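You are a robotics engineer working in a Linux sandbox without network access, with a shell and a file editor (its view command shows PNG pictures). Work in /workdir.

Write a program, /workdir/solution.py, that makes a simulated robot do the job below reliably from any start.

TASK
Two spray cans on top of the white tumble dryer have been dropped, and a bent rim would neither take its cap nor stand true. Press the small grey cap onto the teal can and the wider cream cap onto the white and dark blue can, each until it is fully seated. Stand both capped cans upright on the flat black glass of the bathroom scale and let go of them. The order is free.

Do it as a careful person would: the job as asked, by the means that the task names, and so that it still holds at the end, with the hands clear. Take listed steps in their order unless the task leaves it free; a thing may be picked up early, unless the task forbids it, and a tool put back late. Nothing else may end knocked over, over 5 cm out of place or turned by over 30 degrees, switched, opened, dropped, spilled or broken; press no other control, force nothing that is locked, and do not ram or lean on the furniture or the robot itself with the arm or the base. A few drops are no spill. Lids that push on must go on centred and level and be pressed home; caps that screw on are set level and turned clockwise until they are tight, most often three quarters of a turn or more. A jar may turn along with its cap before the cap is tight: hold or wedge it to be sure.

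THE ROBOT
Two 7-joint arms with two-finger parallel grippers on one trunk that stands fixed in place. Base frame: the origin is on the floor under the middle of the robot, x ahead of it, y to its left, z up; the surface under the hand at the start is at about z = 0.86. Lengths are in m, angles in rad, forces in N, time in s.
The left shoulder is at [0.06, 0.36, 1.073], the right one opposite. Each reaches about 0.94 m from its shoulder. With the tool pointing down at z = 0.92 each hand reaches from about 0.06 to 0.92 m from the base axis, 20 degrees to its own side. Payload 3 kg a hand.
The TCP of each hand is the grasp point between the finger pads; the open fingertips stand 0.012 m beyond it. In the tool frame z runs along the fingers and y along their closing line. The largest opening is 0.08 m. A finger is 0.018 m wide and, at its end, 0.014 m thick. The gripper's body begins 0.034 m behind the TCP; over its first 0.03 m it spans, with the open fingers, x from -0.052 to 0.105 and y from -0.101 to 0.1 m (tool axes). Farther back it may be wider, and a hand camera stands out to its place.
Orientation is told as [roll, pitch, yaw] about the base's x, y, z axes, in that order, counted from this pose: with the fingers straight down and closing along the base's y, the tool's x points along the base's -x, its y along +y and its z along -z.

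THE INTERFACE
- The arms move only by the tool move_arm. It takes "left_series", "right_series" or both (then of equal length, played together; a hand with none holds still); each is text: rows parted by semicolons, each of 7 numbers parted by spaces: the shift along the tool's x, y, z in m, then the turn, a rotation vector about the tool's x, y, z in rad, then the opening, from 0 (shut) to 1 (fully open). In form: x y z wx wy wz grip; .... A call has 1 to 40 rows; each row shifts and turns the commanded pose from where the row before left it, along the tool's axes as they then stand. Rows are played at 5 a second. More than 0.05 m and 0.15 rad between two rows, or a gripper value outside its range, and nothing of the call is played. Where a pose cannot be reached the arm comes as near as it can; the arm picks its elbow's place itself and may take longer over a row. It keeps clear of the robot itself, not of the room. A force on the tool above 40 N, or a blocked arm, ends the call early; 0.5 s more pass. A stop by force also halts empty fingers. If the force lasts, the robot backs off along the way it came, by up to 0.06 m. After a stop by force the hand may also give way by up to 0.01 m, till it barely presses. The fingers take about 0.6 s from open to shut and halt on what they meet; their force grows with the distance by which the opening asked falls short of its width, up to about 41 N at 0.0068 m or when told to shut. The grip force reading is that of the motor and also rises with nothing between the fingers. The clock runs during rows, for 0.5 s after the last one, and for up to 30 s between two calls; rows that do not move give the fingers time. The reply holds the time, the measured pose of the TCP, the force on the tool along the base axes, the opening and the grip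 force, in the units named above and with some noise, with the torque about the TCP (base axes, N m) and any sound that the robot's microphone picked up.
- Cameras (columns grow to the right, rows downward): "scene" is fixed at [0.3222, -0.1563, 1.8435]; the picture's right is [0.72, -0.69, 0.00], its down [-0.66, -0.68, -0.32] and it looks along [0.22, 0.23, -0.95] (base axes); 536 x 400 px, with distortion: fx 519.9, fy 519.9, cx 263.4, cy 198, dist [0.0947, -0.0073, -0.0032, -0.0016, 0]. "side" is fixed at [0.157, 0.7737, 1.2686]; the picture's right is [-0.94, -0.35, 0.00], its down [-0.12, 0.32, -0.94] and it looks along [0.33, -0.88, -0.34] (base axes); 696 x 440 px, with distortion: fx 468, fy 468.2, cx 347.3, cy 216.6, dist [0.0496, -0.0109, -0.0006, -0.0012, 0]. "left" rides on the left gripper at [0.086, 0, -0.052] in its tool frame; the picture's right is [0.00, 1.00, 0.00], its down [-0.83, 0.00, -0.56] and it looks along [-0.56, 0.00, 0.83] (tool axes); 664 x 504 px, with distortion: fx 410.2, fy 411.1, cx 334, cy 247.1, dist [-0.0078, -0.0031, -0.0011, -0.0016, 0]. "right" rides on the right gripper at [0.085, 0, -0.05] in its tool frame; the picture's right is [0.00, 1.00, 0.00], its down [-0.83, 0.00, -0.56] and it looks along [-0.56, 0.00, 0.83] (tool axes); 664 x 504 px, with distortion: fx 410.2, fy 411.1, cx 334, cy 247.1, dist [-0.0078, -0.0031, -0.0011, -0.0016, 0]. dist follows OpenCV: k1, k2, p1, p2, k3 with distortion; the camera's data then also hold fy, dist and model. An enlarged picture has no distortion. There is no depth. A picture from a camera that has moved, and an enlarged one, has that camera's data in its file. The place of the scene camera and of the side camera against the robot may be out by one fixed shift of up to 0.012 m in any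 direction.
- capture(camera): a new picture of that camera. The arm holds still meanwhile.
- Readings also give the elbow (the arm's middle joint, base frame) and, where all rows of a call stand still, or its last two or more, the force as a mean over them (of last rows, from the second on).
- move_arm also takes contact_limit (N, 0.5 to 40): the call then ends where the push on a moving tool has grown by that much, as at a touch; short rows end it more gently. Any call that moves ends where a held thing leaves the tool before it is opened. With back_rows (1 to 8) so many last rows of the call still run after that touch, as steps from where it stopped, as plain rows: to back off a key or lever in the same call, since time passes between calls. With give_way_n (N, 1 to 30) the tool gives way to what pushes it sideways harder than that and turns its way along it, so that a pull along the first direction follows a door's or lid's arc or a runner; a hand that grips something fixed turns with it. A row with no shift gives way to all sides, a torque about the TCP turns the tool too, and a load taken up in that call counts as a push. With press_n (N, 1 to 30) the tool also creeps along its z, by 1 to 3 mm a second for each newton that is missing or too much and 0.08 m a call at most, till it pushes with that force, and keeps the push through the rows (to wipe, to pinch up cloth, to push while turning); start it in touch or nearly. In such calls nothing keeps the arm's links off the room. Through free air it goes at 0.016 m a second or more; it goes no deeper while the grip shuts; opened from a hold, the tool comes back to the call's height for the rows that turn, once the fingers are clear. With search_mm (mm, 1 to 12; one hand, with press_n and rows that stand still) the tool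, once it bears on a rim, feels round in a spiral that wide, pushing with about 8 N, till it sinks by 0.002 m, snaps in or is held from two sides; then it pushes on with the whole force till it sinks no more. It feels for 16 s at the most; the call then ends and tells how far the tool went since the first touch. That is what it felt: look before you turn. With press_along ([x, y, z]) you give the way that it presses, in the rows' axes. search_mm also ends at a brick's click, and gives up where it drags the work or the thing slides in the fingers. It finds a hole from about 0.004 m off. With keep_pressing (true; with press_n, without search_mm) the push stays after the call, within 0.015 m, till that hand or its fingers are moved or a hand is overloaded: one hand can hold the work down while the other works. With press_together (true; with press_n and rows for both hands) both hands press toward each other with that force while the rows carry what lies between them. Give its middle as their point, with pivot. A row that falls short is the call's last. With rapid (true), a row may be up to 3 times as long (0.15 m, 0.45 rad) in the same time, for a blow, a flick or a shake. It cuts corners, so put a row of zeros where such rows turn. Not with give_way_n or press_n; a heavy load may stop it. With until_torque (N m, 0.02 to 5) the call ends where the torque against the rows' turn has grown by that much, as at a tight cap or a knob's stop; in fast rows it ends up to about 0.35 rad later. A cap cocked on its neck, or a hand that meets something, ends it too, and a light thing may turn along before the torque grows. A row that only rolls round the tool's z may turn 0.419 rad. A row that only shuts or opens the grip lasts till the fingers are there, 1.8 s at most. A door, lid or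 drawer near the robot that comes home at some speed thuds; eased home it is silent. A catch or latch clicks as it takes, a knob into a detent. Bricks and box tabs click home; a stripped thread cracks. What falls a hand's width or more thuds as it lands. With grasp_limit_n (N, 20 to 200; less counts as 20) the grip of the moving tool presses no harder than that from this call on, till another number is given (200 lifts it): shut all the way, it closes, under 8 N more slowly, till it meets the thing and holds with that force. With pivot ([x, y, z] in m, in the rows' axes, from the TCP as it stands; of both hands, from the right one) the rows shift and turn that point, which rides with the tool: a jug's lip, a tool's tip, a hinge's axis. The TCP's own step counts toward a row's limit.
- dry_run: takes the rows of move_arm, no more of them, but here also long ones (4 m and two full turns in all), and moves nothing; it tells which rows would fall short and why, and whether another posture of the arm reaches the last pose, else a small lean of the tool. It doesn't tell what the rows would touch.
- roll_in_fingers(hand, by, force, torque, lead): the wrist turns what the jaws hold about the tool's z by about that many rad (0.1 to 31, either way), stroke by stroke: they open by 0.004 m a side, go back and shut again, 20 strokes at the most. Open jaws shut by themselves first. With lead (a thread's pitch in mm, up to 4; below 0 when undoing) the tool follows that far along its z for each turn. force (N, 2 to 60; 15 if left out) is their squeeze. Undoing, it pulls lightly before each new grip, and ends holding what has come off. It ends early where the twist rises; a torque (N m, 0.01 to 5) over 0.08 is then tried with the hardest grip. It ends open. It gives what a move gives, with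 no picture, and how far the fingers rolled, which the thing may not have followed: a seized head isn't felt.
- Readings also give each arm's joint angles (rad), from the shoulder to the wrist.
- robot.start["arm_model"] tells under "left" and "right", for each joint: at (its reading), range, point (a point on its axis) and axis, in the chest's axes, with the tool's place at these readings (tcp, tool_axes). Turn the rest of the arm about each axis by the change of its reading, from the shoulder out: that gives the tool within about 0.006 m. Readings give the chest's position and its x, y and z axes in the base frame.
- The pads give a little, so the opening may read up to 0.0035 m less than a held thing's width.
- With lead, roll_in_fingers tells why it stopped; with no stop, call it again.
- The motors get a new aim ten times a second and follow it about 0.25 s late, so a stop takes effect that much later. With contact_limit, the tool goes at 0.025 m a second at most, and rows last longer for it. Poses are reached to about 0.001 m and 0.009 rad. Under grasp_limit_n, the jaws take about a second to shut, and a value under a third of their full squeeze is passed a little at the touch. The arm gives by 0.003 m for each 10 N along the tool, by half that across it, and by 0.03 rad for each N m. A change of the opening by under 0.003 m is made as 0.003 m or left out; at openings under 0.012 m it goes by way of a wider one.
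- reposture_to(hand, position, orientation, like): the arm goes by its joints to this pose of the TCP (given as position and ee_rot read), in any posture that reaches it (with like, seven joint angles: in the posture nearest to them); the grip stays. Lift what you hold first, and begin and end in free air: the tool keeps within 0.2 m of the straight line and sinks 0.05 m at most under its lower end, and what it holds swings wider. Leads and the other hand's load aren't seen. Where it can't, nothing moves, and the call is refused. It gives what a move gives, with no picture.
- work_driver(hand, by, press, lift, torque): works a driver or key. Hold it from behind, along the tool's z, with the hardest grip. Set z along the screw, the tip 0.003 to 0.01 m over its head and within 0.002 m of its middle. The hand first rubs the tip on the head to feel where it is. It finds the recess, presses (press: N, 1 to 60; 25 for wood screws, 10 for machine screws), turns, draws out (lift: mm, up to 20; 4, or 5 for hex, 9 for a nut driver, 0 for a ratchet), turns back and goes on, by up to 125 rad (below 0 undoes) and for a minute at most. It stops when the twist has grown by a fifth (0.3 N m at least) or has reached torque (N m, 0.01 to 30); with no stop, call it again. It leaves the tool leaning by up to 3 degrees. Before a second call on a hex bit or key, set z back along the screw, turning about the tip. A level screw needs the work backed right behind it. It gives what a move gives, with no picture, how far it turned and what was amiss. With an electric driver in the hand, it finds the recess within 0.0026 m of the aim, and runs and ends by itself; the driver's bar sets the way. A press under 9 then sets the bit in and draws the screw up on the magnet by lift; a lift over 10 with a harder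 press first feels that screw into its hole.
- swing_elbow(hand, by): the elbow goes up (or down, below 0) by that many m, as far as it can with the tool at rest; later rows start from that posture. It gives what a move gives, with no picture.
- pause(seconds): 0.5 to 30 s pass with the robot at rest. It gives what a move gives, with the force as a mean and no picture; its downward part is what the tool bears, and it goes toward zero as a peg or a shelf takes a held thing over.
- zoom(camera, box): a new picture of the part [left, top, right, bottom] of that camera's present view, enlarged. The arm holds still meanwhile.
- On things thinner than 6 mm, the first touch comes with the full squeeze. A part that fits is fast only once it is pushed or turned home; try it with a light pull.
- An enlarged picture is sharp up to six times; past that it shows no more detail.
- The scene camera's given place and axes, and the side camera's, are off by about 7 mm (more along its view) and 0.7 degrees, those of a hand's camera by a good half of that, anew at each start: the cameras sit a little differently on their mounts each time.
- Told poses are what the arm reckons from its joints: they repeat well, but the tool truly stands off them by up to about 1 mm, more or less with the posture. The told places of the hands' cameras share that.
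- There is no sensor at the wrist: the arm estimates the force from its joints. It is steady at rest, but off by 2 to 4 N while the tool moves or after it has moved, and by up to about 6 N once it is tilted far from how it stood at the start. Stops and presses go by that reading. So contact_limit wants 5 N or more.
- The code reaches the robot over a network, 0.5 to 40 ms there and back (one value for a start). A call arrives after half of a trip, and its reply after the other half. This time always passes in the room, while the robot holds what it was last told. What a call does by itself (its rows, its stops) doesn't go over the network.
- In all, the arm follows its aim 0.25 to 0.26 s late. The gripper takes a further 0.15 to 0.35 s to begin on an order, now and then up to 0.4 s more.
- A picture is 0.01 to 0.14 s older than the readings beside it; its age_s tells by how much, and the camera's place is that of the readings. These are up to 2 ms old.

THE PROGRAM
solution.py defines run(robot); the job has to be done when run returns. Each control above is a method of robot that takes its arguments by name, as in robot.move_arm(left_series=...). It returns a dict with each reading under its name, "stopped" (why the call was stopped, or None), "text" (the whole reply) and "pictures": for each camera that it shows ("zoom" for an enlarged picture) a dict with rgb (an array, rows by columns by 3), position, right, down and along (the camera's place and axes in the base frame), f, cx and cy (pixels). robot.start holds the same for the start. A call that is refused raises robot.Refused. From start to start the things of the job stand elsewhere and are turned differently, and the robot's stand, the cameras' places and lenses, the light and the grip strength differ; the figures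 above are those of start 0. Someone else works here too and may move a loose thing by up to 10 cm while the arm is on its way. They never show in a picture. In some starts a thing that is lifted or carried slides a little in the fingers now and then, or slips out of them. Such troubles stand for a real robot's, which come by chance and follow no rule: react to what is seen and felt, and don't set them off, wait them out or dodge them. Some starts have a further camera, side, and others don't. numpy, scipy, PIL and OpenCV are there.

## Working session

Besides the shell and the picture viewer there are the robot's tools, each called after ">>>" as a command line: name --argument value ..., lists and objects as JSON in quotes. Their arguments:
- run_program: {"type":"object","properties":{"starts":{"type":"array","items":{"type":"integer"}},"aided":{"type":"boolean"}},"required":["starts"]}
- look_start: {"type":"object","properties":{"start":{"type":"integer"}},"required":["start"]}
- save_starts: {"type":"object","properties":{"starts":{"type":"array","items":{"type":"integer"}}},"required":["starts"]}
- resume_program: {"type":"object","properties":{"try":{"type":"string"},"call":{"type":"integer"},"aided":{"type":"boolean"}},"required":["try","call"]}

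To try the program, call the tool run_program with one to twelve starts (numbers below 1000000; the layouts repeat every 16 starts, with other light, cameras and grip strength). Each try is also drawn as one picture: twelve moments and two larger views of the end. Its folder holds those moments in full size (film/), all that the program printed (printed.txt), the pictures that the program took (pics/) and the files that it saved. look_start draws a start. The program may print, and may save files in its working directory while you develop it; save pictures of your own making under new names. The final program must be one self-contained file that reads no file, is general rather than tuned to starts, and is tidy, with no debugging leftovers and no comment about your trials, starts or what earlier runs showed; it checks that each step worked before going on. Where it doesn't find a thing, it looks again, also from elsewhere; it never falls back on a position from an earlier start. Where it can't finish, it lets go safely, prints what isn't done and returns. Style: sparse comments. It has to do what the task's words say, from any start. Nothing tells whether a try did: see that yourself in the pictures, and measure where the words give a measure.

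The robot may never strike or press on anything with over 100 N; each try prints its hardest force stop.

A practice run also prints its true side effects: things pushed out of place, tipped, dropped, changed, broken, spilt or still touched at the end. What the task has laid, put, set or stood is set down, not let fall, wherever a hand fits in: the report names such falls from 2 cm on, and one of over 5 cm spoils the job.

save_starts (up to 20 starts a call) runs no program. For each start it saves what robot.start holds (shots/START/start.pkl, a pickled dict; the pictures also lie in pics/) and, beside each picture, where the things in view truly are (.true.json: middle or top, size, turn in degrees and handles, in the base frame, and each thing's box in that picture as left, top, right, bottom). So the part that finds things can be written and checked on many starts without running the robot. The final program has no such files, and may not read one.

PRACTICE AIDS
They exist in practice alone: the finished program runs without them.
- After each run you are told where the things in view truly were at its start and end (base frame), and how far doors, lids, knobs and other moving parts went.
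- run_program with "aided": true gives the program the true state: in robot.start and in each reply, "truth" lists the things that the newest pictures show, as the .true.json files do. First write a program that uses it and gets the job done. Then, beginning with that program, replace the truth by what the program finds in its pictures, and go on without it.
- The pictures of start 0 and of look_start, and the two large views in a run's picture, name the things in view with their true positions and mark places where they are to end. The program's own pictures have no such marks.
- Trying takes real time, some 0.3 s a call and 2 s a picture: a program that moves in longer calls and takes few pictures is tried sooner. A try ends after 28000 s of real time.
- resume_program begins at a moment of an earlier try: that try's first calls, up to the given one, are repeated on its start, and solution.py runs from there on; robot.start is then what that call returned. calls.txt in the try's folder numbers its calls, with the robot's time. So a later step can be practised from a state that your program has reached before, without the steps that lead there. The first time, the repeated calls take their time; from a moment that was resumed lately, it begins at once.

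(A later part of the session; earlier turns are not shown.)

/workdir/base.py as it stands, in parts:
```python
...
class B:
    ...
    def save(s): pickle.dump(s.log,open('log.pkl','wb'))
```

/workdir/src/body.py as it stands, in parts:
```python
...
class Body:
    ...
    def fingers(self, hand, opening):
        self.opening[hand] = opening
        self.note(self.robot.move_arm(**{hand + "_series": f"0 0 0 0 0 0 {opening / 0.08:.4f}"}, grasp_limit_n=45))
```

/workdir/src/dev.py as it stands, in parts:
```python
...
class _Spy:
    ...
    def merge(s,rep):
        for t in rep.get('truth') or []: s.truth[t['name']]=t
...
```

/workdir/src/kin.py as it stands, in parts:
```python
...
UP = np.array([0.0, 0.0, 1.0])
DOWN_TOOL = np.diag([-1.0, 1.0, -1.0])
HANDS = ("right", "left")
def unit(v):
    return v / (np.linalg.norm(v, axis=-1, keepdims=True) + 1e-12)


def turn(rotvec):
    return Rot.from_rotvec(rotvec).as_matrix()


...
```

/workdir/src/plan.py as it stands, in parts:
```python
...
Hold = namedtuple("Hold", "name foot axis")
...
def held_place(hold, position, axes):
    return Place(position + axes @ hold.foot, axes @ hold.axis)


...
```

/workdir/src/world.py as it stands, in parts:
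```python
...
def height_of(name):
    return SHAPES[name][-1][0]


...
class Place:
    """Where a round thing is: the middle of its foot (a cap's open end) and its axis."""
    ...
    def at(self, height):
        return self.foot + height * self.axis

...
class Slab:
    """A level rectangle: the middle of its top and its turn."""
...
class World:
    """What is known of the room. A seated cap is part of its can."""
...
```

View /workdir/m.png

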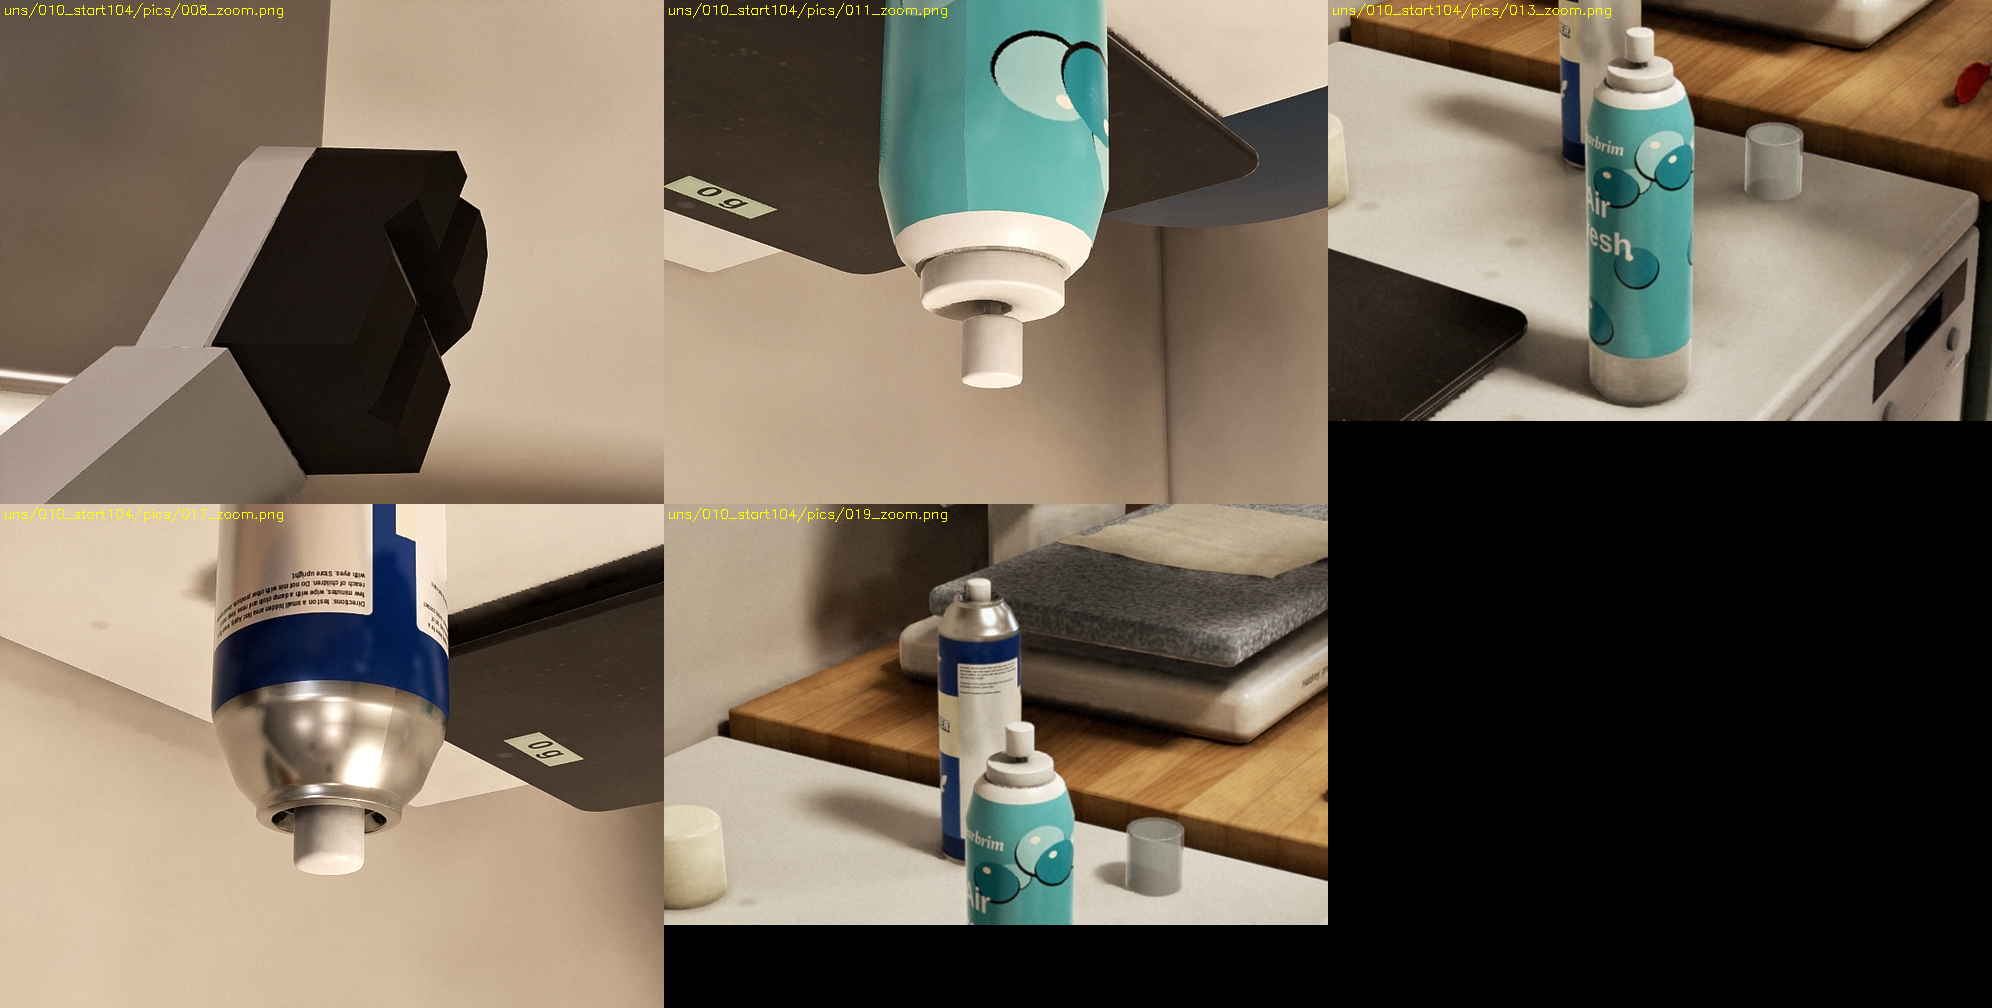

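```bash
cd /workdir && cat > data.py <<'E'
import sys,pickle,glob,cv2,numpy as np
sys.path.insert(0,'/workdir/src')
from plan import *
NAMES={'air freshener bottle':'teal can','air freshener can':'blue can','air freshener cap':'grey cap','lid':'cream cap'}
def load(run):
    L=pickle.load(open(run+'/log.pkl','rb')); return L['start'],L['log']
def pic(e):
    p=dict(e['pic']); p['rgb']=cv2.imdecode(p.pop('png'),1); return p
def tool(rd,h):
    return np.array(rd[h+'_position']),Rot.from_euler('xyz',rd[h+'_ee_rot']).as_matrix()@DOWN_TOOL
def cam(p): return np.array(p['position']),np.array([p['right'],p['down'],p['along']]).T
def world_of(e):
    w=World(); w.dryer=Slab(*e['dryer']); w.scale=Slab(*e['scale']); w.capped=set(e['capped']); w.places={k:Place(*v) for k,v in e['places'].items()}; return w
RUNS=sorted(glob.glob('/workdir/runs/007_*')+glob.glob('/workdir/runs/008_*'))
E
python3 - <<'E'
from data import *
np.set_printoptions(precision=4,suppress=True,linewidth=200)
st,log=load(RUNS[0])
print({k:v for k,v in log[0]['pic'].items() if k!='png'})
for e in log:
    if e['cam']=='right':
        p,R=tool(e['reading'],'right'); c,A=cam(e['pic'])
        print(e['tag'],(c-p)@R,Rot.from_matrix(R.T@A).as_rotvec(),e['pic'].get('age_s'),e['reading']['right_ee_rot'])
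for r in RUNS:
    st,log=load(r); o=[]
    for e in log[:4]:
        P=e['pic']; im=cv2.imdecode(P['png'],1).astype(np.float32); d=im-cv2.GaussianBlur(im,(0,0),1.5)
        o.append('%s %s f%.0f n%.1f c%.1f'%(e['cam'][:2],im.shape[:2],P['f'],1.48*np.median(np.abs(d.mean(2))),1.48*np.median(np.abs(d[...,0]-d[...,1]))))
        if e['cam'] in HANDS:
            p,R=tool(e['reading'],e['cam']); o[-1]+=str(((cam(P)[0]-p)@R*1000).round())
    print(r[-3:],*o)
E
```

```text
{'position': array([0.7467, 0.3998, 2.1801]), 'right': array([-0.8854,  0.4649,  0.    ]), 'down': array([ 0.4409,  0.8398, -0.3167]), 'along': array([-0.1472, -0.2804, -0.9485]), 'f': 533.9, 'cx': 263.4, 'cy': 198.0, 'fy': 533.9, 'dist': array([ 0.0947, -0.0073, -0.0032, -0.0016,  0.    ]), 'model': 'radial', 'age_s': 0.041}
survey [ 0.0861  0.0001 -0.052 ] [-0.4676 -0.4678  1.5181] 0.054 [0.002, -0.351, 0.848]
high [ 0.0864 -0.0002 -0.0522] [-0.468  -0.4679  1.5188] 0.023 [-0.002, -0.002, 1.016]
close grey cap [ 0.0864  0.0003 -0.0521] [-0.4675 -0.4679  1.519 ] 0.052 [0.0, 0.0, 1.023]
close teal can [ 0.0864  0.0001 -0.0521] [-0.4674 -0.4669  1.5193] 0.036 [-0.002, 0.003, 0.78]
near teal can [ 0.0863  0.0002 -0.0519] [-0.4679 -0.4677  1.5187] 0.049 [0.0, 0.0, 0.78]
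close teal can [ 0.0865 -0.0001 -0.052 ] [-0.4689 -0.4685  1.5186] 0.033 [0.004, 0.004, 0.78]
high [ 0.0866 -0.0001 -0.0517] [-0.4691 -0.4675  1.5191] 0.037 [0.0, -0.26, 0.017]
close cream cap [ 0.0868  0.0003 -0.0522] [-0.4677 -0.468   1.5182] 0.03 [0.002, -0.262, 0.017]
close blue can [ 0.0864 -0.0004 -0.0524] [-0.4688 -0.4677  1.5188] 0.05 [-0.002, -0.26, 0.342]
near blue can [ 0.0861  0.0001 -0.0519] [-0.4677 -0.4672  1.5197] 0.039 [-0.002, -0.259, 0.342]
close blue can [ 0.0867 -0.0001 -0.0519] [-0.4691 -0.467   1.5184] 0.048 [0.0, -0.26, 0.347]
close blue can [ 0.0862  0.0001 -0.0517] [-0.4684 -0.4682  1.5189] 0.027 [0.0, -0.265, 0.602]
close blue can [ 0.0863  0.0003 -0.0524] [-0.4672 -0.4675  1.5188] 0.026 [-0.002, -0.262, 0.749]
survey [ 0.0859  0.0006 -0.0521] [-0.4672 -0.4683  1.5198] 0.035 [0.002, -0.349, 0.845]
100 sc (400, 536) f534 n2.9 c1.2 ri (504, 664) f410 n1.9 c0.9[ 86.   0. -52.] le (504, 664) f410 n1.5 c0.8[ 86.   0. -51.] si (440, 696) f481 n1.9 c0.9
101 sc (400, 536) f409 n3.0 c1.2 ri (504, 664) f410 n1.5 c0.8[ 86.  -0. -52.] le (504, 664) f410 n1.1 c0.6[ 87.   1. -52.] si (440, 696) f589 n1.1 c0.7
102 sc (400, 536) f326 n2.4 c0.8 ri (504, 664) f410 n1.0 c0.6[ 87.  -0. -52.] le (504, 664) f410 n1.4 c0.8[ 87.   1. -52.] si (440, 696) f541 n1.4 c0.8
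103 sc (400, 536) f475 n1.4 c0.7 ri (504, 664) f410 n1.3 c0.7[ 86.   0. -52.] le (504, 664) f410 n1.4 c0.8[ 87.  -0. -51.] si (440, 696) f589 n2.1 c1.1
t96 sc (400, 536) f324 n2.4 c1.0 ri (504, 664) f410 n1.1 c0.6[ 86.  -0. -52.] le (504, 664) f410 n2.5 c1.4[ 88.   1. -52.] si (440, 696) f493 n2.6 c1.3
t97 sc (400, 536) f534 n2.2 c0.9 ri (504, 664) f410 n2.0 c1.0[ 86.   0. -52.] le (504, 664) f410 n1.1 c0.6[ 86.  -1. -51.] si (440, 696) f528 n2.5 c1.2
t98 sc (400, 536) f504 n2.7 c1.4 ri (504, 664) f410 n1.3 c0.7[ 87.   0. -52.] le (504, 664) f410 n0.9 c0.6[ 86.   1. -51.] si (440, 696) f500 n1.3 c0.7
t99 sc (400, 536) f443 n1.3 c0.6 ri (504, 664) f410 n2.4 c1.3[ 86.  -0. -52.] le (504, 664) f410 n1.2 c0.7[ 87.  -1. -52.] si (440, 696) f540 n1.5 c0.8
104 sc (400, 536) f410 n1.6 c0.8 ri (504, 664) f410 n1.8 c0.9[ 86.   1. -52.] le (504, 664) f410 n1.0 c0.6[ 86.  -0. -51.] si (440, 696) f524 n2.6 c1.4
105 sc (400, 536) f534 n2.5 c1.2 ri (504, 664) f410 n2.6 c1.3[ 87.  -0. -52.] le (504, 664) f410 n2.0 c1.1[ 85.   1. -49.] si (440, 696) f519 n2.1 c1.1
106 sc (400, 536) f452 n1.9 c0.7 ri (504, 664) f410 n2.4 c1.3[ 87.   1. -52.] le (504, 664) f410 n1.1 c0.7[ 86.   0. -52.] si (440, 696) f535 n2.5 c1.2
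107 sc (400, 536) f441 n1.8 c0.8 ri (504, 664) f410 n1.2 c0.6[ 87.   0. -52.] le (504, 664) f410 n2.3 c1.2[ 85.  -1. -52.] si (440, 696) f448 n1.3 c0.7
108 sc (400, 536) f402 n3.0 c1.3 ri (504, 664) f410 n2.5 c1.2[ 86.   0. -52.] le (504, 664) f410 n1.7 c0.9[ 86.   1. -52.] si (440, 696) f466 n2.0 c0.9
109 sc (400, 536) f510 n1.7 c0.9 ri (504, 664) f410 n2.0 c1.0[ 86.  -0. -52.] le (504, 664) f410 n1.2 c0.6[ 86.   0. -52.] si (440, 696) f589 n1.4 c0.7
110 sc (400, 536) f534 n2.0 c0.8 ri (504, 664) f410 n1.8 c0.9[ 87.   0. -52.] le (504, 664) f410 n1.1 c0.6[ 86.   1. -52.] si (440, 696) f471 n2.1 c0.9
111 sc (400, 536) f452 n2.2 c1.1 ri (504, 664) f410 n1.2 c0.6[ 86.  -0. -52.] le (504, 664) f410 n2.6 c1.5[ 87.  -0. -52.] si (440, 696) f552 n1.1 c0.6
```

```bash
cd /workdir && python3 - <<'E'
from data import *
np.set_printoptions(precision=4,suppress=True,linewidth=200)
st,log=load('runs/010_start104')
e=[e for e in log if e['kind']=='zoom'][0]; P=e['pic']; p,R=tool(e['reading'],'right'); c,A=cam(P)
c=(c-p)@R; A=R.T@A; print(c,P['f'],P['cx'],P['cy'],e['reading']['right_finger_gap'])
for n,(u,v),x in [('tipwhite',(258,146),.009),('A',(317,148),.009),('B',(457,151),.009),('C',(213,345),.009),('Cw',(135,345),.009),('D',(228,347),.009),('E',(306,474),-.009),('F',(419,472),-.009),('G',(450,385),-.009),('H',(113,346),.009),('I',(0,435),.009),('near inner',(350,343),.009)]:
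    d=A@[(u-P['cx'])/P['f'],(v-P['cy'])/P['f'],1]; print(n,c+d*(x-c[0])/d[0])
E
```

```text
[ 0.0863  0.0005 -0.052 ] 1273.7 984.5 -288.3 0.0799
tipwhite [ 0.009  -0.052   0.0063]
A [ 0.009  -0.0477  0.0062]
B [ 0.009  -0.0376  0.0059]
C [ 0.009  -0.0479 -0.0084]
Cw [ 0.009  -0.0528 -0.0084]
D [ 0.009  -0.0469 -0.0085]
E [-0.009  -0.0478 -0.0077]
F [-0.009  -0.0399 -0.0075]
G [-0.009  -0.0398 -0.0014]
H [ 0.009  -0.0541 -0.0085]
I [ 0.009  -0.0577 -0.0139]
near inner [ 0.009  -0.0394 -0.0083]
```

```bash
cd /workdir && cat > src/sight.py <<'E'
import cv2
from world import *


def blur(image, sigma):
    return cv2.GaussianBlur(image, (0, 0), sigma)


class View:
    """One picture, freed of its lens's distortion, with the edges and tints that it shows."""

    def __init__(self, picture):
        self.position = np.array(picture["position"], float)
        self.axes = np.array([picture["right"], picture["down"], picture["along"]], float).T
        self.focal = np.array([picture["f"], picture.get("fy", picture["f"])], float)
        self.centre = np.array([picture["cx"], picture["cy"]], float)
        self.rgb = picture["rgb"].astype(np.float32)
        self.size = self.rgb.shape[1::-1]
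        if np.any(picture.get("dist", 0)):
            lens = np.r_[np.c_[np.diag(self.focal), self.centre], [[0, 0, 1]]]
            maps = cv2.initUndistortRectifyMap(lens, np.array(picture["dist"], float), None, lens, self.size, cv2.CV_32FC1)
            self.rgb = cv2.remap(self.rgb, *maps, cv2.INTER_CUBIC, borderMode=cv2.BORDER_REPLICATE).clip(0, 255)
        self.clear = np.ones(self.rgb.shape[:2], np.float32)
        self.ridges = {0: self.find_ridges()}

    def find_ridges(self):
        """Sharp edges as vectors of twice their angle, of much the same length whatever the contrast."""
        red, green, blue = cv2.split(self.rgb)
        colour = blur(cv2.merge([(red + green + blue) / 3, 1.2 * (red - green), 1.2 * (green - blue)]), 1.0)
        gx, gy = cv2.Sobel(colour, -1, 1, 0, scale=1 / 8), cv2.Sobel(colour, -1, 0, 1, scale=1 / 8)
        xx, yy, xy = (gx * gx).sum(2), (gy * gy).sum(2), (gx * gy).sum(2)
        size = np.sqrt(xx + yy)
        around = blur(size, 3)
        weight = np.maximum(size - around, 0) / (around + 0.5) / (xx + yy + 1e-6)
        return cv2.merge([weight * (yy - xx), -2 * weight * xy])

    def project(self, points):
        local = (points - self.position) @ self.axes
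        return local[..., :2] / np.maximum(local[..., 2:], 1e-3) * self.focal + self.centre

    def sample(self, image, pixels):
        flat = pixels.astype(np.float32).reshape(-1, 2).clip(-9, 9999)
        padded = np.zeros((-(-len(flat) // 1000) * 1000, 2), np.float32)
        padded[:len(flat)] = flat
        values = cv2.remap(image, padded.reshape(-1, 1000, 2), None, cv2.INTER_LINEAR)
        return values.reshape(len(padded), -1)[:len(flat)].reshape(pixels.shape[:-1] + image.shape[2:])

    def match(self, points, tangents, slack):
        """How well an edge runs through each point, give or take the slack, and whether it is in sight."""
        pixels = self.project(points)
        way = unit(self.project(points + 1e-4 * tangents) - pixels)
        width = slack * self.focal[0] / max(0.05, (points.reshape(-1, 3).mean(0) - self.position) @ self.axes[:, 2])
        level = 0 if width < 0.8 else round(2 * np.log2(width)) + 1
        if level not in self.ridges:
            sigma = 2 ** ((level - 1) / 2)
            self.ridges[level] = blur(self.ridges[0], sigma) * np.float32(np.hypot(1, sigma / 1.2))
        ridge = self.sample(self.ridges[level], pixels)
        fit = ridge[..., 0] * (way[..., 0] ** 2 - way[..., 1] ** 2) + ridge[..., 1] * 2 * way[..., 0] * way[..., 1]
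        return np.tanh(fit), self.sample(self.clear, pixels)


def lines(ends, count):
    """Points and tangents along line segments."""
    ends = np.array(ends, float)
    first, run = ends[..., :1, :], ends[..., 1:, :] - ends[..., :1, :]
    points = first + run * ((np.arange(count) + 0.5) / count)[:, None]
    shape = (*ends.shape[:-3], -1, 3)
    return points.reshape(shape), np.broadcast_to(unit(run), points.shape).reshape(shape)


def grid(*spans):
    """All combinations of offsets, each given as (reach, step)."""
    axes = [np.arange(-round(reach / step), round(reach / step) + 1) * step for reach, step in spans]
    return np.stack(np.meshgrid(*axes, indexing="ij"), -1).reshape(-1, len(spans))
E
cat > cal0.py <<'E'
from data import *
from sight import *
import time
np.set_printoptions(precision=2,suppress=True,linewidth=200)
S=np.array([[(.009,-.052,.0063),(.009,-.0376,.0059)],[(.009,-.0477,.0062),(.009,-.0479,-.0084)],[(.009,-.052,.0063),(.009,-.0528,-.0084)],[(.009,-.0469,-.0085),(-.009,-.0478,-.0077)],[(-.009,-.0478,-.0077),(-.009,-.0399,-.0075)],[(-.009,-.0399,-.0075),(-.009,-.0398,-.0014)],[(.009,-.0541,-.0085),(.009,-.0577,-.0139)]])
def fitpad(v,p,R,S,c0):
    pts,tan=lines(S,8); pts=pts@R.T+p; tan=tan@R.T; best=np.zeros(3); A=v.axes
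    dep=(pts-v.position)@A[:,2]; best=np.array(c0,float)
    for reach,step in((.008,.0005),(.0006,.0001)):
        g=best+grid((reach,step),(reach,step),(0,1))
        f,w=v.match(pts+(g@A.T)[:,None]*(dep/dep.mean())[:,None],tan,step); s=(f*w).mean(1); best=g[s.argmax()]
    return best,s.max(),dep.mean()
if __name__=='__main__':
  for r in ['runs/010_start104']+RUNS:
    st,log=load(r)
    for e in log[1:3]:
        v=View(pic(e)); h=e['cam']; p,R=tool(e['reading'],h)
        print(r[-3:],h[0],*[x for k in(1,-1) for x in (lambda o:(o[0][:2]*1000,round(o[1],2)))(fitpad(v,p,R,S*(1,k,1),(0,0,0)))])
E
OMP_NUM_THREADS=1 python3 cal0.py
```

```text
104 r [-0.1  0. ] 0.77 [-2.6  0.7] 0.59
104 l [ 7.6 -8. ] 0.31 [-2.3 -8.3] 0.45
100 r [ 1.3 -2. ] 0.71 [-0.2 -1.7] 0.64
100 l [ 7.  -0.9] 0.47 [ 7.5 -0.8] 0.45
101 r [ 5.8 -1.3] 0.34 [-0.1 -1.1] 0.51
101 l [ 7.3 -8.2] 0.35 [ 2.4 -8.1] 0.39
102 r [-3.3 -4.2] 0.52 [-0.5 -4.4] 0.47
102 l [-1.5 -1.7] 0.41 [7.3 2.9] 0.19
103 r [ 1.9 -3.8] 0.46 [-6.3 -3.7] 0.32
103 l [ 5.8 -7.1] 0.22 [-2.7 -8.6] 0.23
t96 r [ 3.8 -3.6] 0.43 [-2.3 -3. ] 0.46
t96 l [ 2.8 -8.5] 0.38 [ 0.8 -7.7] 0.43
t97 r [2.1 3.6] 0.45 [-1.8  3.8] 0.44
t97 l [-4.1 -2.1] 0.41 [-3.7 -1.1] 0.52
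t98 r [ 1.  -5.9] 0.55 [-6.2 -5.6] 0.36
t98 l [ 3.9 -6.5] 0.48 [ 2.  -6.3] 0.43
t99 r [-1.8 -0.5] 0.66 [-4.1 -1.1] 0.61
t99 l [-2.6 -1. ] 0.62 [-5.4 -0.4] 0.52
104 r [-0.1  0. ] 0.77 [-2.6  0.7] 0.59
104 l [ 7.6 -8. ] 0.31 [-2.3 -8.3] 0.45
105 r [ 3.3 -7. ] 0.46 [-5.2 -6.3] 0.33
105 l [2.4 0.9] 0.18 [-3.8 -7.3] 0.3
106 r [-2.7 -3.7] 0.48 [ 1.3 -3.4] 0.46
106 l [-4.2 -3. ] 0.45 [-3.5 -3. ] 0.59
107 r [-0.4  2.2] 0.31 [7.7 6. ] 0.16
107 l [2.9 2.9] 0.23 [7.4 3.5] 0.32
108 r [-5.9 -1.8] 0.36 [ 1.1 -1.2] 0.36
108 l [-2.6 -2.2] 0.46 [-0.1 -1.8] 0.56
109 r [-0.7 -2.4] 0.54 [ 1.6 -1.9] 0.44
109 l [ 3.  -0.4] 0.53 [ 1.8 -0.9] 0.7
110 r [-3.6 -1.4] 0.46 [ 0.5 -1.6] 0.4
110 l [-2.  -0.9] 0.42 [ 7.3 -0.9] 0.4
111 r [-5.  -0.9] 0.38 [ 0.5 -0.2] 0.39
111 l [-5.8 -4.2] 0.33 [-3.9 -4.4] 0.5
```

>>> save_starts --starts '[200,201,202,203,204,205,206,207,208,209,210,211,212,213,214,215,216,217,218,219]'

```text
shots/200: start.pkl, pics/000_scene.true.json, pics/000_right.true.json, pics/000_left.true.json, pics/000_side.true.json
shots/201: start.pkl, pics/000_scene.true.json, pics/000_right.true.json, pics/000_left.true.json, pics/000_side.true.json
shots/202: start.pkl, pics/000_scene.true.json, pics/000_right.true.json, pics/000_left.true.json, pics/000_side.true.json
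shots/203: start.pkl, pics/000_scene.true.json, pics/000_right.true.json, pics/000_left.true.json, pics/000_side.true.json
shots/204: start.pkl, pics/000_scene.true.json, pics/000_right.true.json, pics/000_left.true.json, pics/000_side.true.json
shots/205: start.pkl, pics/000_scene.true.json, pics/000_right.true.json, pics/000_left.true.json, pics/000_side.true.json
shots/206: start.pkl, pics/000_scene.true.json, pics/000_right.true.json, pics/000_left.true.json, pics/000_side.true.json
shots/207: start.pkl, pics/000_scene.true.json, pics/000_right.true.json, pics/000_left.true.json, pics/000_side.true.json
shots/208: start.pkl, pics/000_scene.true.json, pics/000_right.true.json, pics/000_left.true.json, pics/000_side.true.json
shots/209: start.pkl, pics/000_scene.true.json, pics/000_right.true.json, pics/000_left.true.json, pics/000_side.true.json
shots/210: start.pkl, pics/000_scene.true.json, pics/000_right.true.json, pics/000_left.true.json, pics/000_side.true.json
shots/211: start.pkl, pics/000_scene.true.json, pics/000_right.true.json, pics/000_left.true.json, pics/000_side.true.json
shots/212: start.pkl, pics/000_scene.true.json, pics/000_right.true.json, pics/000_left.true.json, pics/000_side.true.json
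shots/213: start.pkl, pics/000_scene.true.json, pics/000_right.true.json, pics/000_left.true.json, pics/000_side.true.json
shots/214: start.pkl, pics/000_scene.true.json, pics/000_right.true.json, pics/000_left.true.json, pics/000_side.true.json
shots/215: start.pkl, pics/000_scene.true.json, pics/000_right.true.json, pics/000_left.true.json, pics/000_side.true.json
shots/216: start.pkl, pics/000_scene.true.json, pics/000_right.true.json, pics/000_left.true.json, pics/000_side.true.json
shots/217: start.pkl, pics/000_scene.true.json, pics/000_right.true.json, pics/000_left.true.json, pics/000_side.true.json
shots/218: start.pkl, pics/000_scene.true.json, pics/000_right.true.json, pics/000_left.true.json, pics/000_side.true.json
shots/219: start.pkl, pics/000_scene.true.json, pics/000_right.true.json, pics/000_left.true.json, pics/000_side.true.json
```

```bash
cd /workdir && cat > cal1.py <<'E'
from data import *
from sight import *
from scipy.optimize import minimize
import time
np.set_printoptions(precision=2,suppress=True,linewidth=200)
S=np.array([[(.009,-.052,.0063),(.009,-.0376,.0059)],[(.009,-.0477,.0062),(.009,-.0479,-.0084)],[(.009,-.052,.0063),(.009,-.0528,-.0084)],[(.009,-.0469,-.0085),(-.009,-.0478,-.0077)],[(-.009,-.0478,-.0077),(-.009,-.0399,-.0075)],[(-.009,-.0399,-.0075),(-.009,-.0398,-.0014)],[(.009,-.0541,-.0085),(.009,-.0577,-.0139)]])
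S=S*(1,-1,1)+(0,0.0013,0)
V=[]
for f in sorted(glob.glob('shots/*/start.pkl')):
    s=pickle.load(open(f,'rb'))
    for h in HANDS:
        v=View(s['pictures'][h]); p,R=tool(s,h); v.position=(v.position-p)@R; v.axes=R.T@v.axes; v.rgb=None; v.gap=s[h+'_finger_gap']; V.append(v)
def sc(v,S,g,slack):
    pts,tan=lines(np.r_[S,S*(1,-1,1)],8)
    q=pts-v.position-g[:,None,:3]; q=q-np.cross(g[:,None,3:]*v.axes[:,2],q)
    f,w=v.match(q+v.position,tan,slack); return (f*w)
def fit(v,S,best=None):
    st=[(.012,.0015,0),(.002,.0005,.012),(.0005,.00017,.004)]
    if best is None: best=np.zeros(4)
    else: st=st[1:]
    for reach,step,roll in st:
        g=best+grid((reach,step),(reach,step),(reach,step),(roll,roll/2 or 1))
        s=sc(v,S,g,step*.6).mean(1); best=g[s.argmax()]
    return best,s.max()
B=[None]*len(V)
for it in range(3):
    o=[fit(v,S,b) for v,b in zip(V,B)]; B=np.array([x[0] for x in o]); s=np.array([x[1] for x in o])
    print('mean',B.mean(0)*1000,'sd',B.std(0)*1000,'cam sd',(B[:,:3]@V[0].axes).std(0)*1000,'score',np.sort(s)[:8],np.median(s))
    m=B[:,:3].mean(0)*(1,0,1); S=S-m; B[:,:3]-=m
    for k in range(len(S)):
        def cost(x):
            T=S[k:k+1].copy(); T[0,:,1:]+=x.reshape(2,2)/1000
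            return -np.mean([sc(v,T,b[None],.0003).mean() for v,b in zip(V[::2],B[::2])])+0.01*x@x
        r=minimize(cost,np.zeros(4),method='Nelder-Mead',options=dict(initial_simplex=np.r_[np.zeros((1,4)),.3*np.eye(4)],maxfev=70)); S[k,:,1:]+=r.x.reshape(2,2)/1000; print(round(-r.fun,2),end=' ')
    print()
print(np.round(S*1000,1).tolist()); print(B[::2].mean(0)*1000,B[1::2].mean(0)*1000,len(B),np.abs(B).max(0)*1000)
np.save('pads.npy',S)
E
time OMP_NUM_THREADS=1 python3 cal1.py
```

```text
mean [-0.33  0.01 -3.22 -0.5 ] sd [3.55 2.43 4.43 4.95] cam sd [2.43 2.45 5.12] score [0.34 0.35 0.35 0.35 0.36 0.37 0.37 0.38] 0.43462316859779737
0.54 0.81 0.75 0.75 0.61 0.69 0.71 
mean [ 0.01 -0.03 -0.06 -0.78] sd [3.54 2.44 4.36 4.61] cam sd [2.44 2.41 5.07] score [0.57 0.58 0.6  0.61 0.62 0.64 0.64 0.64] 0.7719499871393662
0.58 0.82 0.77 0.79 0.71 0.77 0.75 
mean [ 0.   -0.02 -0.   -0.78] sd [3.53 2.44 4.36 4.61] cam sd [2.44 2.41 5.07] score [0.61 0.61 0.61 0.63 0.63 0.64 0.66 0.67] 0.7826193197930624
0.58 0.82 0.77 0.8 0.72 0.77 0.77 
[[[9.3, 52.5, 9.8], [9.3, 38.6, 9.7]], [[9.3, 49.1, 8.7], [9.3, 49.1, -4.3]], [[9.3, 53.9, 8.3], [9.3, 54.0, -5.3]], [[9.3, 47.3, -6.1], [-8.7, 49.2, -4.2]], [[-8.7, 46.8, -5.1], [-8.7, 42.0, -4.9]], [[-8.7, 40.0, -1.7], [-8.7, 40.0, 0.7]], [[9.3, 55.5, -5.9], [9.3, 57.0, -8.1]]]
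[-0.44  0.25  0.26 -0.44] [ 0.44 -0.3  -0.26 -1.11] 72 [11.48  7.83 10.06 14.  ]
real	0m57.171s
user	0m53.329s
sys	0m5.882s
```

```bash
cd /workdir && cat >> src/sight.py <<'E'


def search(score, start, *stages):
    """Coarse to fine search; each stage is a list of (reach, step), the first step setting the slack."""
    best = np.array(start, float)
    for spans in stages:
        trials = best + grid(*spans)
        scores = score(trials, 0.6 * spans[0][1])
        best = trials[np.argmax(scores)]
    return best, scores.max()


def agreement(views, points, tangents, slack, weights=1):
    """The mean match of an outline over the views; what is out of sight counts a little against it."""
    matches = [view.match(points, tangents, slack) for view in views]
    total = sum((fit * seen * weights).sum(-1) for fit, seen in matches)
    count = sum((seen * weights).sum(-1) for fit, seen in matches)
    return total / (0.8 * count + 0.2 * count.max() + 1e-6)


# The edges of one open finger that its hand's camera sees, in the tool frame.
FINGER_EDGES = np.array([
    [(0.009, 0.053, 0.01), (0.009, 0.039, 0.01)], [(0.009, 0.0492, 0.009), (0.009, 0.0492, -0.004)],
    [(0.009, 0.0541, 0.009), (0.009, 0.0541, -0.004)], [(0.009, 0.0482, -0.005), (-0.009, 0.0482, -0.005)],
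    [(-0.009, 0.048, -0.0049), (-0.009, 0.041, -0.0049)], [(-0.009, 0.0401, -0.004), (-0.009, 0.0401, 0.001)]])


class Mount:
    """How a hand's camera is told to sit on the tool, and how it truly sits."""

    def __init__(self, picture, position, axes):
        told = View(picture)
        self.told = self.true = (told.position - position) @ axes, axes.T @ told.axes
        self.score = 0

    def tool(self, view):
        axes = view.axes @ self.told[1].T
        return view.position - axes @ self.told[0], axes

    def view(self, picture):
        view = View(picture)
        position, axes = view.tool = self.tool(view)
        view.position, view.axes = position + axes @ self.true[0], axes @ self.true[1]
        return view

    def learn(self, picture):
        """Finds the camera's shift and roll from a picture of the open fingers."""
        view = View(picture)
        view.position, view.axes = position, axes = self.told
        points, tangents = lines(np.r_[FINGER_EDGES, FINGER_EDGES * (1, -1, 1)], 8)

        def score(trials, slack):
            rays = points - position - trials[:, None, :3] @ axes.T
            return agreement([view], position + rays - np.cross(trials[:, None, 3:] * axes[:, 2], rays), tangents, slack)

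        best, quality = search(score, np.zeros(4), [(0.009, 0.0012)] * 2 + [(0.02, 0.002), (0, 1)],
                               [(0.002, 0.0005)] * 3 + [(0.016, 0.008)], [(0.0006, 0.00015)] * 3 + [(0.006, 0.002)])
        if quality > max(self.score, 0.4):
            self.true, self.score = (position + axes @ best[:3], turn(best[3] * axes[:, 2]) @ axes), quality


def outline(shape, foot, axis, eye, count=24):
    """The rims and side lines of a round thing as an eye sees them: points, tangents and weights."""
    height, radius, rim = np.array(shape).T
    foot, axis = np.broadcast_arrays(foot, axis)
    level = ((eye - foot) * axis).sum(-1, keepdims=True)
    toward = eye - foot - level * axis
    away = np.linalg.norm(toward, axis=-1, keepdims=True) + 1e-9
    frame = np.stack([toward / away, np.cross(axis, toward / away), axis], -2)
    rise, fall = np.diff(np.r_[0, height, height[-1]]), -np.diff(np.r_[0, radius, 0])
    # Band k, the one below rim k, faces the eye where the cosine of the way round exceeds its limit.
    limit = (np.r_[radius, 0] * rise - fall * (level - np.r_[height, height[-1]])) / (away * rise + 1e-9)
    k, angle = [a.ravel() for a in np.meshgrid(np.flatnonzero(rim), (np.arange(count) + 0.5) * 2 * np.pi / count)]
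    cos, sin = np.cos(angle), np.sin(angle)
    points = [np.c_[radius[k] * cos, radius[k] * sin, height[k]] + 0 * level[..., None]]
    tangents = [np.c_[-sin, cos, 0 * cos] + 0 * level[..., None]]
    weights = [rim[k] * radius[k] * 2 * np.pi / count * (cos > np.minimum(limit[..., k], limit[..., k + 1]))]
    steps = max(2, count // 4)
    k, share, side = [a.ravel() for a in np.meshgrid(np.flatnonzero(rise > 0.004), (np.arange(steps) + 0.5) / steps, (-1, 1))]
    cos = limit[..., k].clip(-1, 1)
    sin, out = side * np.sqrt(1 - cos ** 2), radius[k] + share * fall[k]
    points.append(np.stack([out * cos, out * sin, height[k] - share * rise[k] + 0 * cos], -1))
    tangents.append(unit(np.stack([-fall[k] * cos, -fall[k] * sin, rise[k] + 0 * cos], -1)))
    ray = unit(np.concatenate([away, 0 * away, level], -1)[..., None, :] - points[-1])
    weights.append(np.minimum(rise[k], 0.06) / steps * (sin != 0) * np.linalg.norm(np.cross(ray, tangents[-1]), axis=-1))
    points, tangents, weights = np.concatenate(points, -2), np.concatenate(tangents, -2), np.concatenate(weights, -1)
    share = (height - points[..., 2:]) / (level[..., None] - points[..., 2:])
    passing = np.hypot(points[..., :1] + share * (away[..., None] - points[..., :1]), points[..., 1:2] * (1 - share))
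    hidden = ((share > 1e-4) & (share < 1) & (passing < radius - 0.0003)).any(-1)
    return foot[..., None, :] + points @ frame, tangents @ frame, weights * ~hidden
E
cat > ov.py <<'E'
from data import *
from sight import *
def mounts(st,log):
    M={}
    for h in HANDS:
        e=[e for e in log if e['cam']==h][0]
        M[h]=Mount(pic(e),*tool(e['reading'],h)); 
        M[h].told=M[h].true=(np.array([0.0863,0,-0.052]),Rot.from_rotvec([-0.4678,-0.4678,1.5187]).as_matrix())
        M[h].learn(pic(e))
    return M
def draw(v,pts,w,im=None,col=(0,0,255),k=1):
    if im is None: im=cv2.resize(v.rgb[...,::-1].astype(np.uint8),None,fx=k,fy=k,interpolation=cv2.INTER_CUBIC)
    for (x,y),a in zip((v.project(pts)+.5)*k-.5,np.broadcast_to(w,len(pts))):
        if a>0 and abs(x)+abs(y)<1e4: cv2.circle(im,(int(round(x*16)),int(round(y*16))),16,col,-1,cv2.LINE_AA,4)
    return im
PROF={'teal can':[(0,.027,1),(.024,.027,1),(.15,.027,0),(.165,.0228,1),(.172,.0185,1),(.172,.0165,0),(.18,.0165,1),(.18,.007,0),(.199,.007,1)],
'blue can':[(0,.0285,1),(.157,.0285,1),(.161,.0285,0),(.182,.0165,0),(.184,.0165,1),(.184,.008,0),(.195,.008,1)],
'grey cap':[(0,.019,1),(.041,.019,1)],'cream cap':[(0,.0285,1),(.05,.0285,0),(.052,.0265,1)]}
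if __name__=='__main__':
    st,log=load('runs/010_start104'); M=mounts(st,log); print([(m.score,m.true[0]) for m in M.values()])
    ims=[]
    for e in log:
        if e['kind']=='zoom' and e['cam']=='right' and e['tag'] in PROF:
            n=e['tag']; P=pic(e); v=View(P)
            e0=log[log.index(e)-1] if 0 else [x for x in log if x['n']==e['n']-1][0]; v0=M['right'].view(pic(e0)); v.position,v.axes=v0.position,v0.axes
            pts,t,w=outline(PROF[n],e['places'][n][0],UP,v.position,60)
            ims.append(draw(v,pts,w,k=2)[200:900,300:1000])
    cv2.imwrite('m.png',np.hstack(ims))
E
OMP_NUM_THREADS=1 python3 ov.py
```

```text
[(np.float64(0.8049358561120408), array([ 0.09061584,  0.00119557, -0.05069746])), (np.float64(0.7512849981095909), array([ 0.08890141, -0.00295039, -0.05911866]))]
```

View /workdir/m.png

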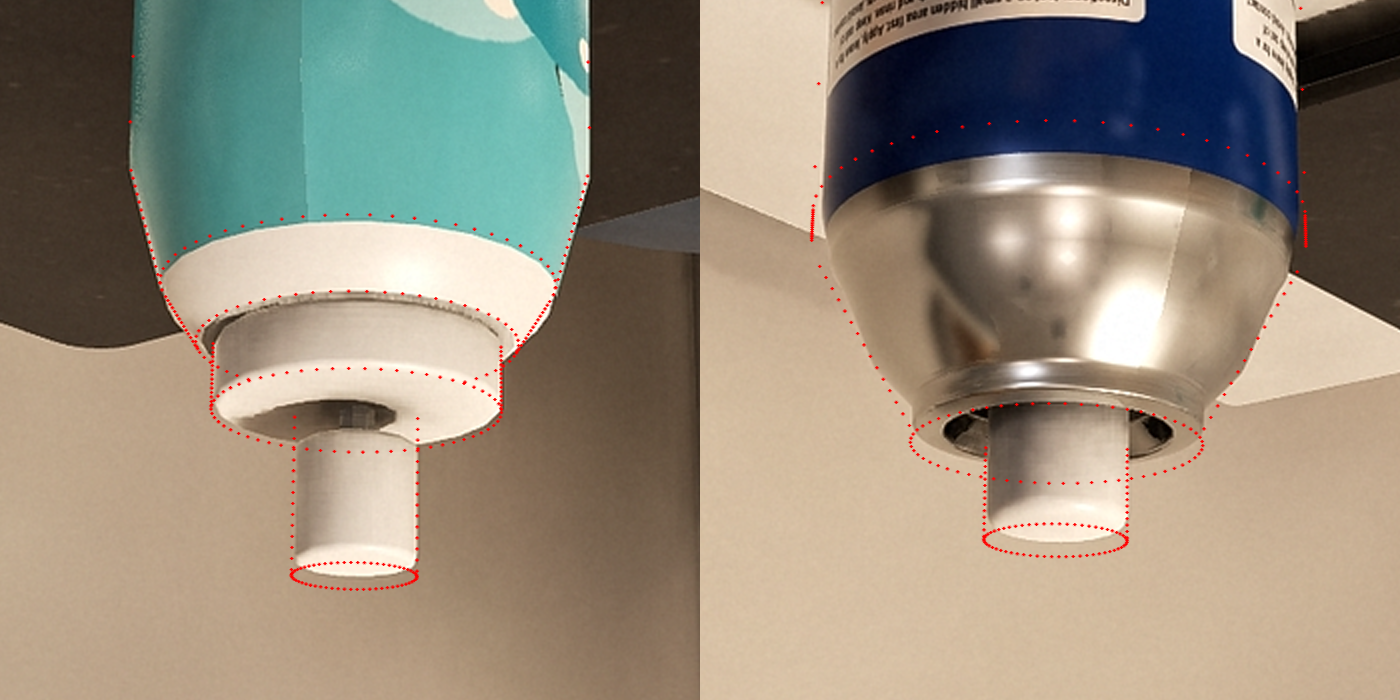

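```bash
cd /workdir && python3 - <<'E'
p='src/sight.py'; s=open(p).read()
s=s.replace("""        self.clear = np.ones(self.rgb.shape[:2], np.float32)
""","""        self.open = self.range = np.full(self.rgb.shape[:2], 9, np.float32)
""")
s=s.replace('''    def match(self, points, tangents, slack):''','''    def distance(self, points):
        return (points - self.position) @ self.axes[:, 2]

    def behind(self, solids):
        """The range of sight that the robot and these solids (each as its corners) leave."""
        sight = self.open.copy()
        for solid in sorted(solids, key=lambda solid: -self.distance(solid).mean()):
            solid = solid[self.distance(solid) > 0.01]
            if len(solid) > 2:
                hull = cv2.convexHull(self.project(solid).clip(-5000, 5000).astype(np.int32))
                cv2.fillConvexPoly(sight, hull, float(self.distance(solid).mean()))
        return np.minimum(sight, self.open)

    def sees(self, points, pixels):
        return self.sample(self.range, pixels) > np.maximum(self.distance(points), 0.01)

    def match(self, points, tangents, slack):''')
s=s.replace("max(0.05, (points.reshape(-1, 3).mean(0) - self.position) @ self.axes[:, 2])","max(0.05, self.distance(points).mean())")
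s=s.replace("return np.tanh(fit), self.sample(self.clear, pixels)","return np.tanh(fit), self.sees(points, pixels)")
i=s.index("    share = (height - points[..., 2:])")
s=s[:i]+'''    ray = np.concatenate([away, 0 * away, level], -1)[..., None, :] - points
    nearest = -(points * ray)[..., :2].sum(-1, keepdims=True) / (ray[..., :2] ** 2).sum(-1, keepdims=True)
    bands = np.flatnonzero(rise > 0)
    low, high = [(height[k] - points[..., 2:]) / (ray[..., 2:] + 1e-9) for k in (bands - 1, bands)]
    share = np.clip(nearest, np.minimum(low, high), np.maximum(low, high))
    passing = np.hypot(points[..., :1] + share * ray[..., :1], points[..., 1:2] + share * ray[..., 1:2])
    hidden = ((share > 1e-4) & (passing < np.minimum(radius[bands - 1], radius[bands]) - 0.0003)).any(-1)
    return foot[..., None, :] + points @ frame, tangents @ frame, weights * ~hidden


def rings(place, radius, low, high):
    across = unit(np.cross(place.axis, (0.6, 0.1, 0.8)))
    angle = np.arange(20)[:, None] * np.pi / 10
    ring = radius * (np.cos(angle) * across + np.sin(angle) * np.cross(place.axis, across))
    return np.r_[place.at(low) + ring, place.at(high) + ring]


def solids_of(world, name, place):
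    solids = []
    for radius, length in world.solids(name):
        marks = np.linspace(0, length, int(length / 0.07) + 2)
        solids += [rings(place, radius + 0.001, low, high) for low, high in zip(marks, marks[1:])]
    return solids


def finger_solids(position, axes, gap):
    tip = [(x, y, z) for x in (-0.011, 0.011) for y, z in ((-0.003, 0.012), (0.016, 0.012), (-0.003, -0.007), (0.017, -0.007))]
    root = [(x, y, z) for x in (-0.012, 0.012) for y, z in ((0.006, -0.004), (0.018, -0.004), (0.012, -0.036), (0.034, -0.036))]
    return [position + ((np.array(part) + (0, gap / 2, 0)) * (1, side, 1)) @ axes.T for part in (tip, root) for side in (-1, 1)]
'''
open(p,'w').write(s)
E
cat >> ov.py <<'E'
def prep(M,e,skip=None):
    h=e['cam']; v=M[h].view(pic(e)); w=world_of(e); p,R=v.tool
    v.open=v.behind(finger_solids(p,R,e['reading'][h+'_finger_gap']))
    sol=[s for n,pl in w.places.items() if n!=skip for s in solids_of(w,n,pl)]
    if e['hold'] and e['hand']==h and e['hold'][0]!=skip: sol+=solids_of(w,e['hold'][0],held_place(Hold(*e['hold']),p,R))
    v.range=v.behind(sol); return v,w
E
cat > prof.py <<'E'
from ov import *
from scipy.optimize import minimize
np.set_printoptions(precision=2,suppress=True,linewidth=200)
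PROF['teal can']=[(0,.027,1),(.024,.027,1),(.15,.027,0),(.166,.0225,1),(.172,.0182,1),(.172,.0165,0),(.1797,.0165,1),(.1797,.003,0),(.184,.003,0),(.184,.007,0),(.198,.007,1)]
PROF['blue can']=[(0,.0272,1),(.1595,.0272,1),(.164,.0272,0),(.177,.021,0),(.181,.0165,0),(.183,.0165,1),(.183,.013,1),(.183,.008,0),(.194,.008,1)]
for n in sys.argv[1:]:
    D=[]
    for r in RUNS:
        st,log=load(r); M=mounts(st,log)
        for e in log:
            if e['cam'] in HANDS and e['tag'] in('close '+n,'high') and n in e['places'] and n not in e['capped']:
                f=e['places'][n][0]; v,w=prep(M,e,n); top=f+UP*height_of(n)*.9
                if not v.sees(top[None],v.project(top[None]))[0] or v.distance(top)>.3: continue
                v.rgb=None; D.append([v,f,np.zeros(2),e['tag'],r[-3:]])
    P=np.array(PROF[n]); print(n,len(D))
    def sc(d,P,g,slack):
        pts,t,w=outline(P,d[1]+np.r_[d[2],0],UP,d[0].position,36)
        return agreement([d[0]],pts+np.c_[g-d[2],0*g[:,0]][:,None],t,slack,w)
    for it in range(3):
        S=[]
        for d in D:
            d[2],s=search(lambda g,sl:sc(d,P,g,sl),d[2],[(.003,.0006)]*2,[(.0006,.00015)]*2); S.append(s)
        E=np.array([d[2] for d in D])*1000; print('err sd',E.std(0),'max',np.abs(E).max(0),'score',np.sort(S)[:5],np.median(S))
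        for k in range(len(P)):
            for j in (0,1):
                if k==0 and j==0: continue
                idx=[i for i in range(len(P)) if abs(P[i,j]-P[k,j])<1e-9 and (abs(i-k)<=2)]
                if k!=idx[0]: continue
                def f(x):
                    Q=P.copy(); Q[idx,j]+=x; return np.mean([sc(d,Q,d[2][None],.0003) for d in D])-.002*(x*1000)**2 if (np.diff(Q[:,0])>=0).all() else -9
                xs=np.array([-1.2,-.6,-.3,0,.3,.6,1.2])/1000/(1+it); P[idx,j]+=xs[np.argmax([f(x) for x in xs])]
    print([(round(a,4),round(b,4),int(c)) for a,b,c in P.tolist()])
    for k in np.flatnonzero(P[:,2]):
        Q=P.copy(); Q[:,2]=0; Q[k,2]=1; num=den=0
        for d in D:
            pts,t,w=outline(Q,d[1]+np.r_[d[2],0],UP,d[0].position,36); f,s=d[0].match(pts[:36],t[:36],.0003); num+=(f*s*w[:36]).sum(); den+=(s*w[:36]).sum()
        print('  rim',k,round(num/(den+1e-9),2))
E
export OMP_NUM_THREADS=1; (python3 prof.py "teal can" "grey cap" > a.txt 2>&1 & python3 prof.py "blue can" "cream cap" > b.txt 2>&1; wait); cat a.txt b.txt
```

```text
teal can 25
err sd [0.97 0.91] max [2.4  1.95] score [0.28 0.28 0.3  0.3  0.3 ] 0.3545869577502127
err sd [1.03 0.91] max [2.55 2.1 ] score [0.31 0.34 0.35 0.35 0.36] 0.41008806539006426
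err sd [0.99 0.88] max [2.55 1.95] score [0.32 0.35 0.35 0.36 0.37] 0.4243583266988569
[(0.0, 0.0267, 1), (0.0247, 0.0267, 1), (0.1508, 0.0267, 0), (0.1659, 0.0226, 1), (0.172, 0.0179, 1), (0.172, 0.0162, 0), (0.1792, 0.0162, 1), (0.1792, 0.003, 0), (0.1831, 0.003, 0), (0.1831, 0.0069, 0), (0.1972, 0.0069, 1)]
  rim 0 0.21
  rim 1 0.16
  rim 3 0.61
  rim 4 0.51
  rim 6 0.39
  rim 10 0.42
grey cap 31
err sd [0.71 0.99] max [1.65 2.25] score [0.26 0.34 0.38 0.39 0.4 ] 0.4385491949736584
err sd [0.76 1.15] max [2.1 3. ] score [0.31 0.35 0.39 0.4  0.42] 0.4665208669790839
err sd [0.75 1.14] max [1.95 2.85] score [0.31 0.35 0.39 0.4  0.42] 0.4669618726614558
[(0.0, 0.0188, 1), (0.0408, 0.0188, 1)]
  rim 0 0.38
  rim 1 0.5
blue can 20
err sd [1.25 0.88] max [3.45 2.4 ] score [0.25 0.27 0.3  0.3  0.3 ] 0.3239520431598064
err sd [1.13 0.88] max [3.45 2.4 ] score [0.25 0.32 0.33 0.34 0.34] 0.35503254032141435
err sd [1.11 0.87] max [3.6 2.4] score [0.24 0.34 0.34 0.34 0.34] 0.360165992882731
[(0.0, 0.0272, 1), (0.16, 0.0272, 1), (0.164, 0.0272, 0), (0.1756, 0.0204, 0), (0.181, 0.016, 0), (0.1825, 0.016, 1), (0.1825, 0.013, 1), (0.1825, 0.008, 0), (0.1927, 0.008, 1)]
  rim 0 0.24
  rim 1 0.38
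  rim 5 0.39
  rim 6 0.43
  rim 8 0.45
cream cap 32
err sd [1.38 1.35] max [3.6  3.45] score [0.18 0.21 0.23 0.24 0.24] 0.34649779903966005
err sd [1.29 1.34] max [3.6  3.75] score [0.21 0.22 0.28 0.28 0.29] 0.3671043665516571
err sd [1.15 1.24] max [2.55 4.05] score [0.21 0.24 0.29 0.29 0.3 ] 0.38699556792960166
[(0.0, 0.0278, 1), (0.0497, 0.0278, 0), (0.0518, 0.0267, 1)]
  rim 0 0.43
  rim 2 0.38
```

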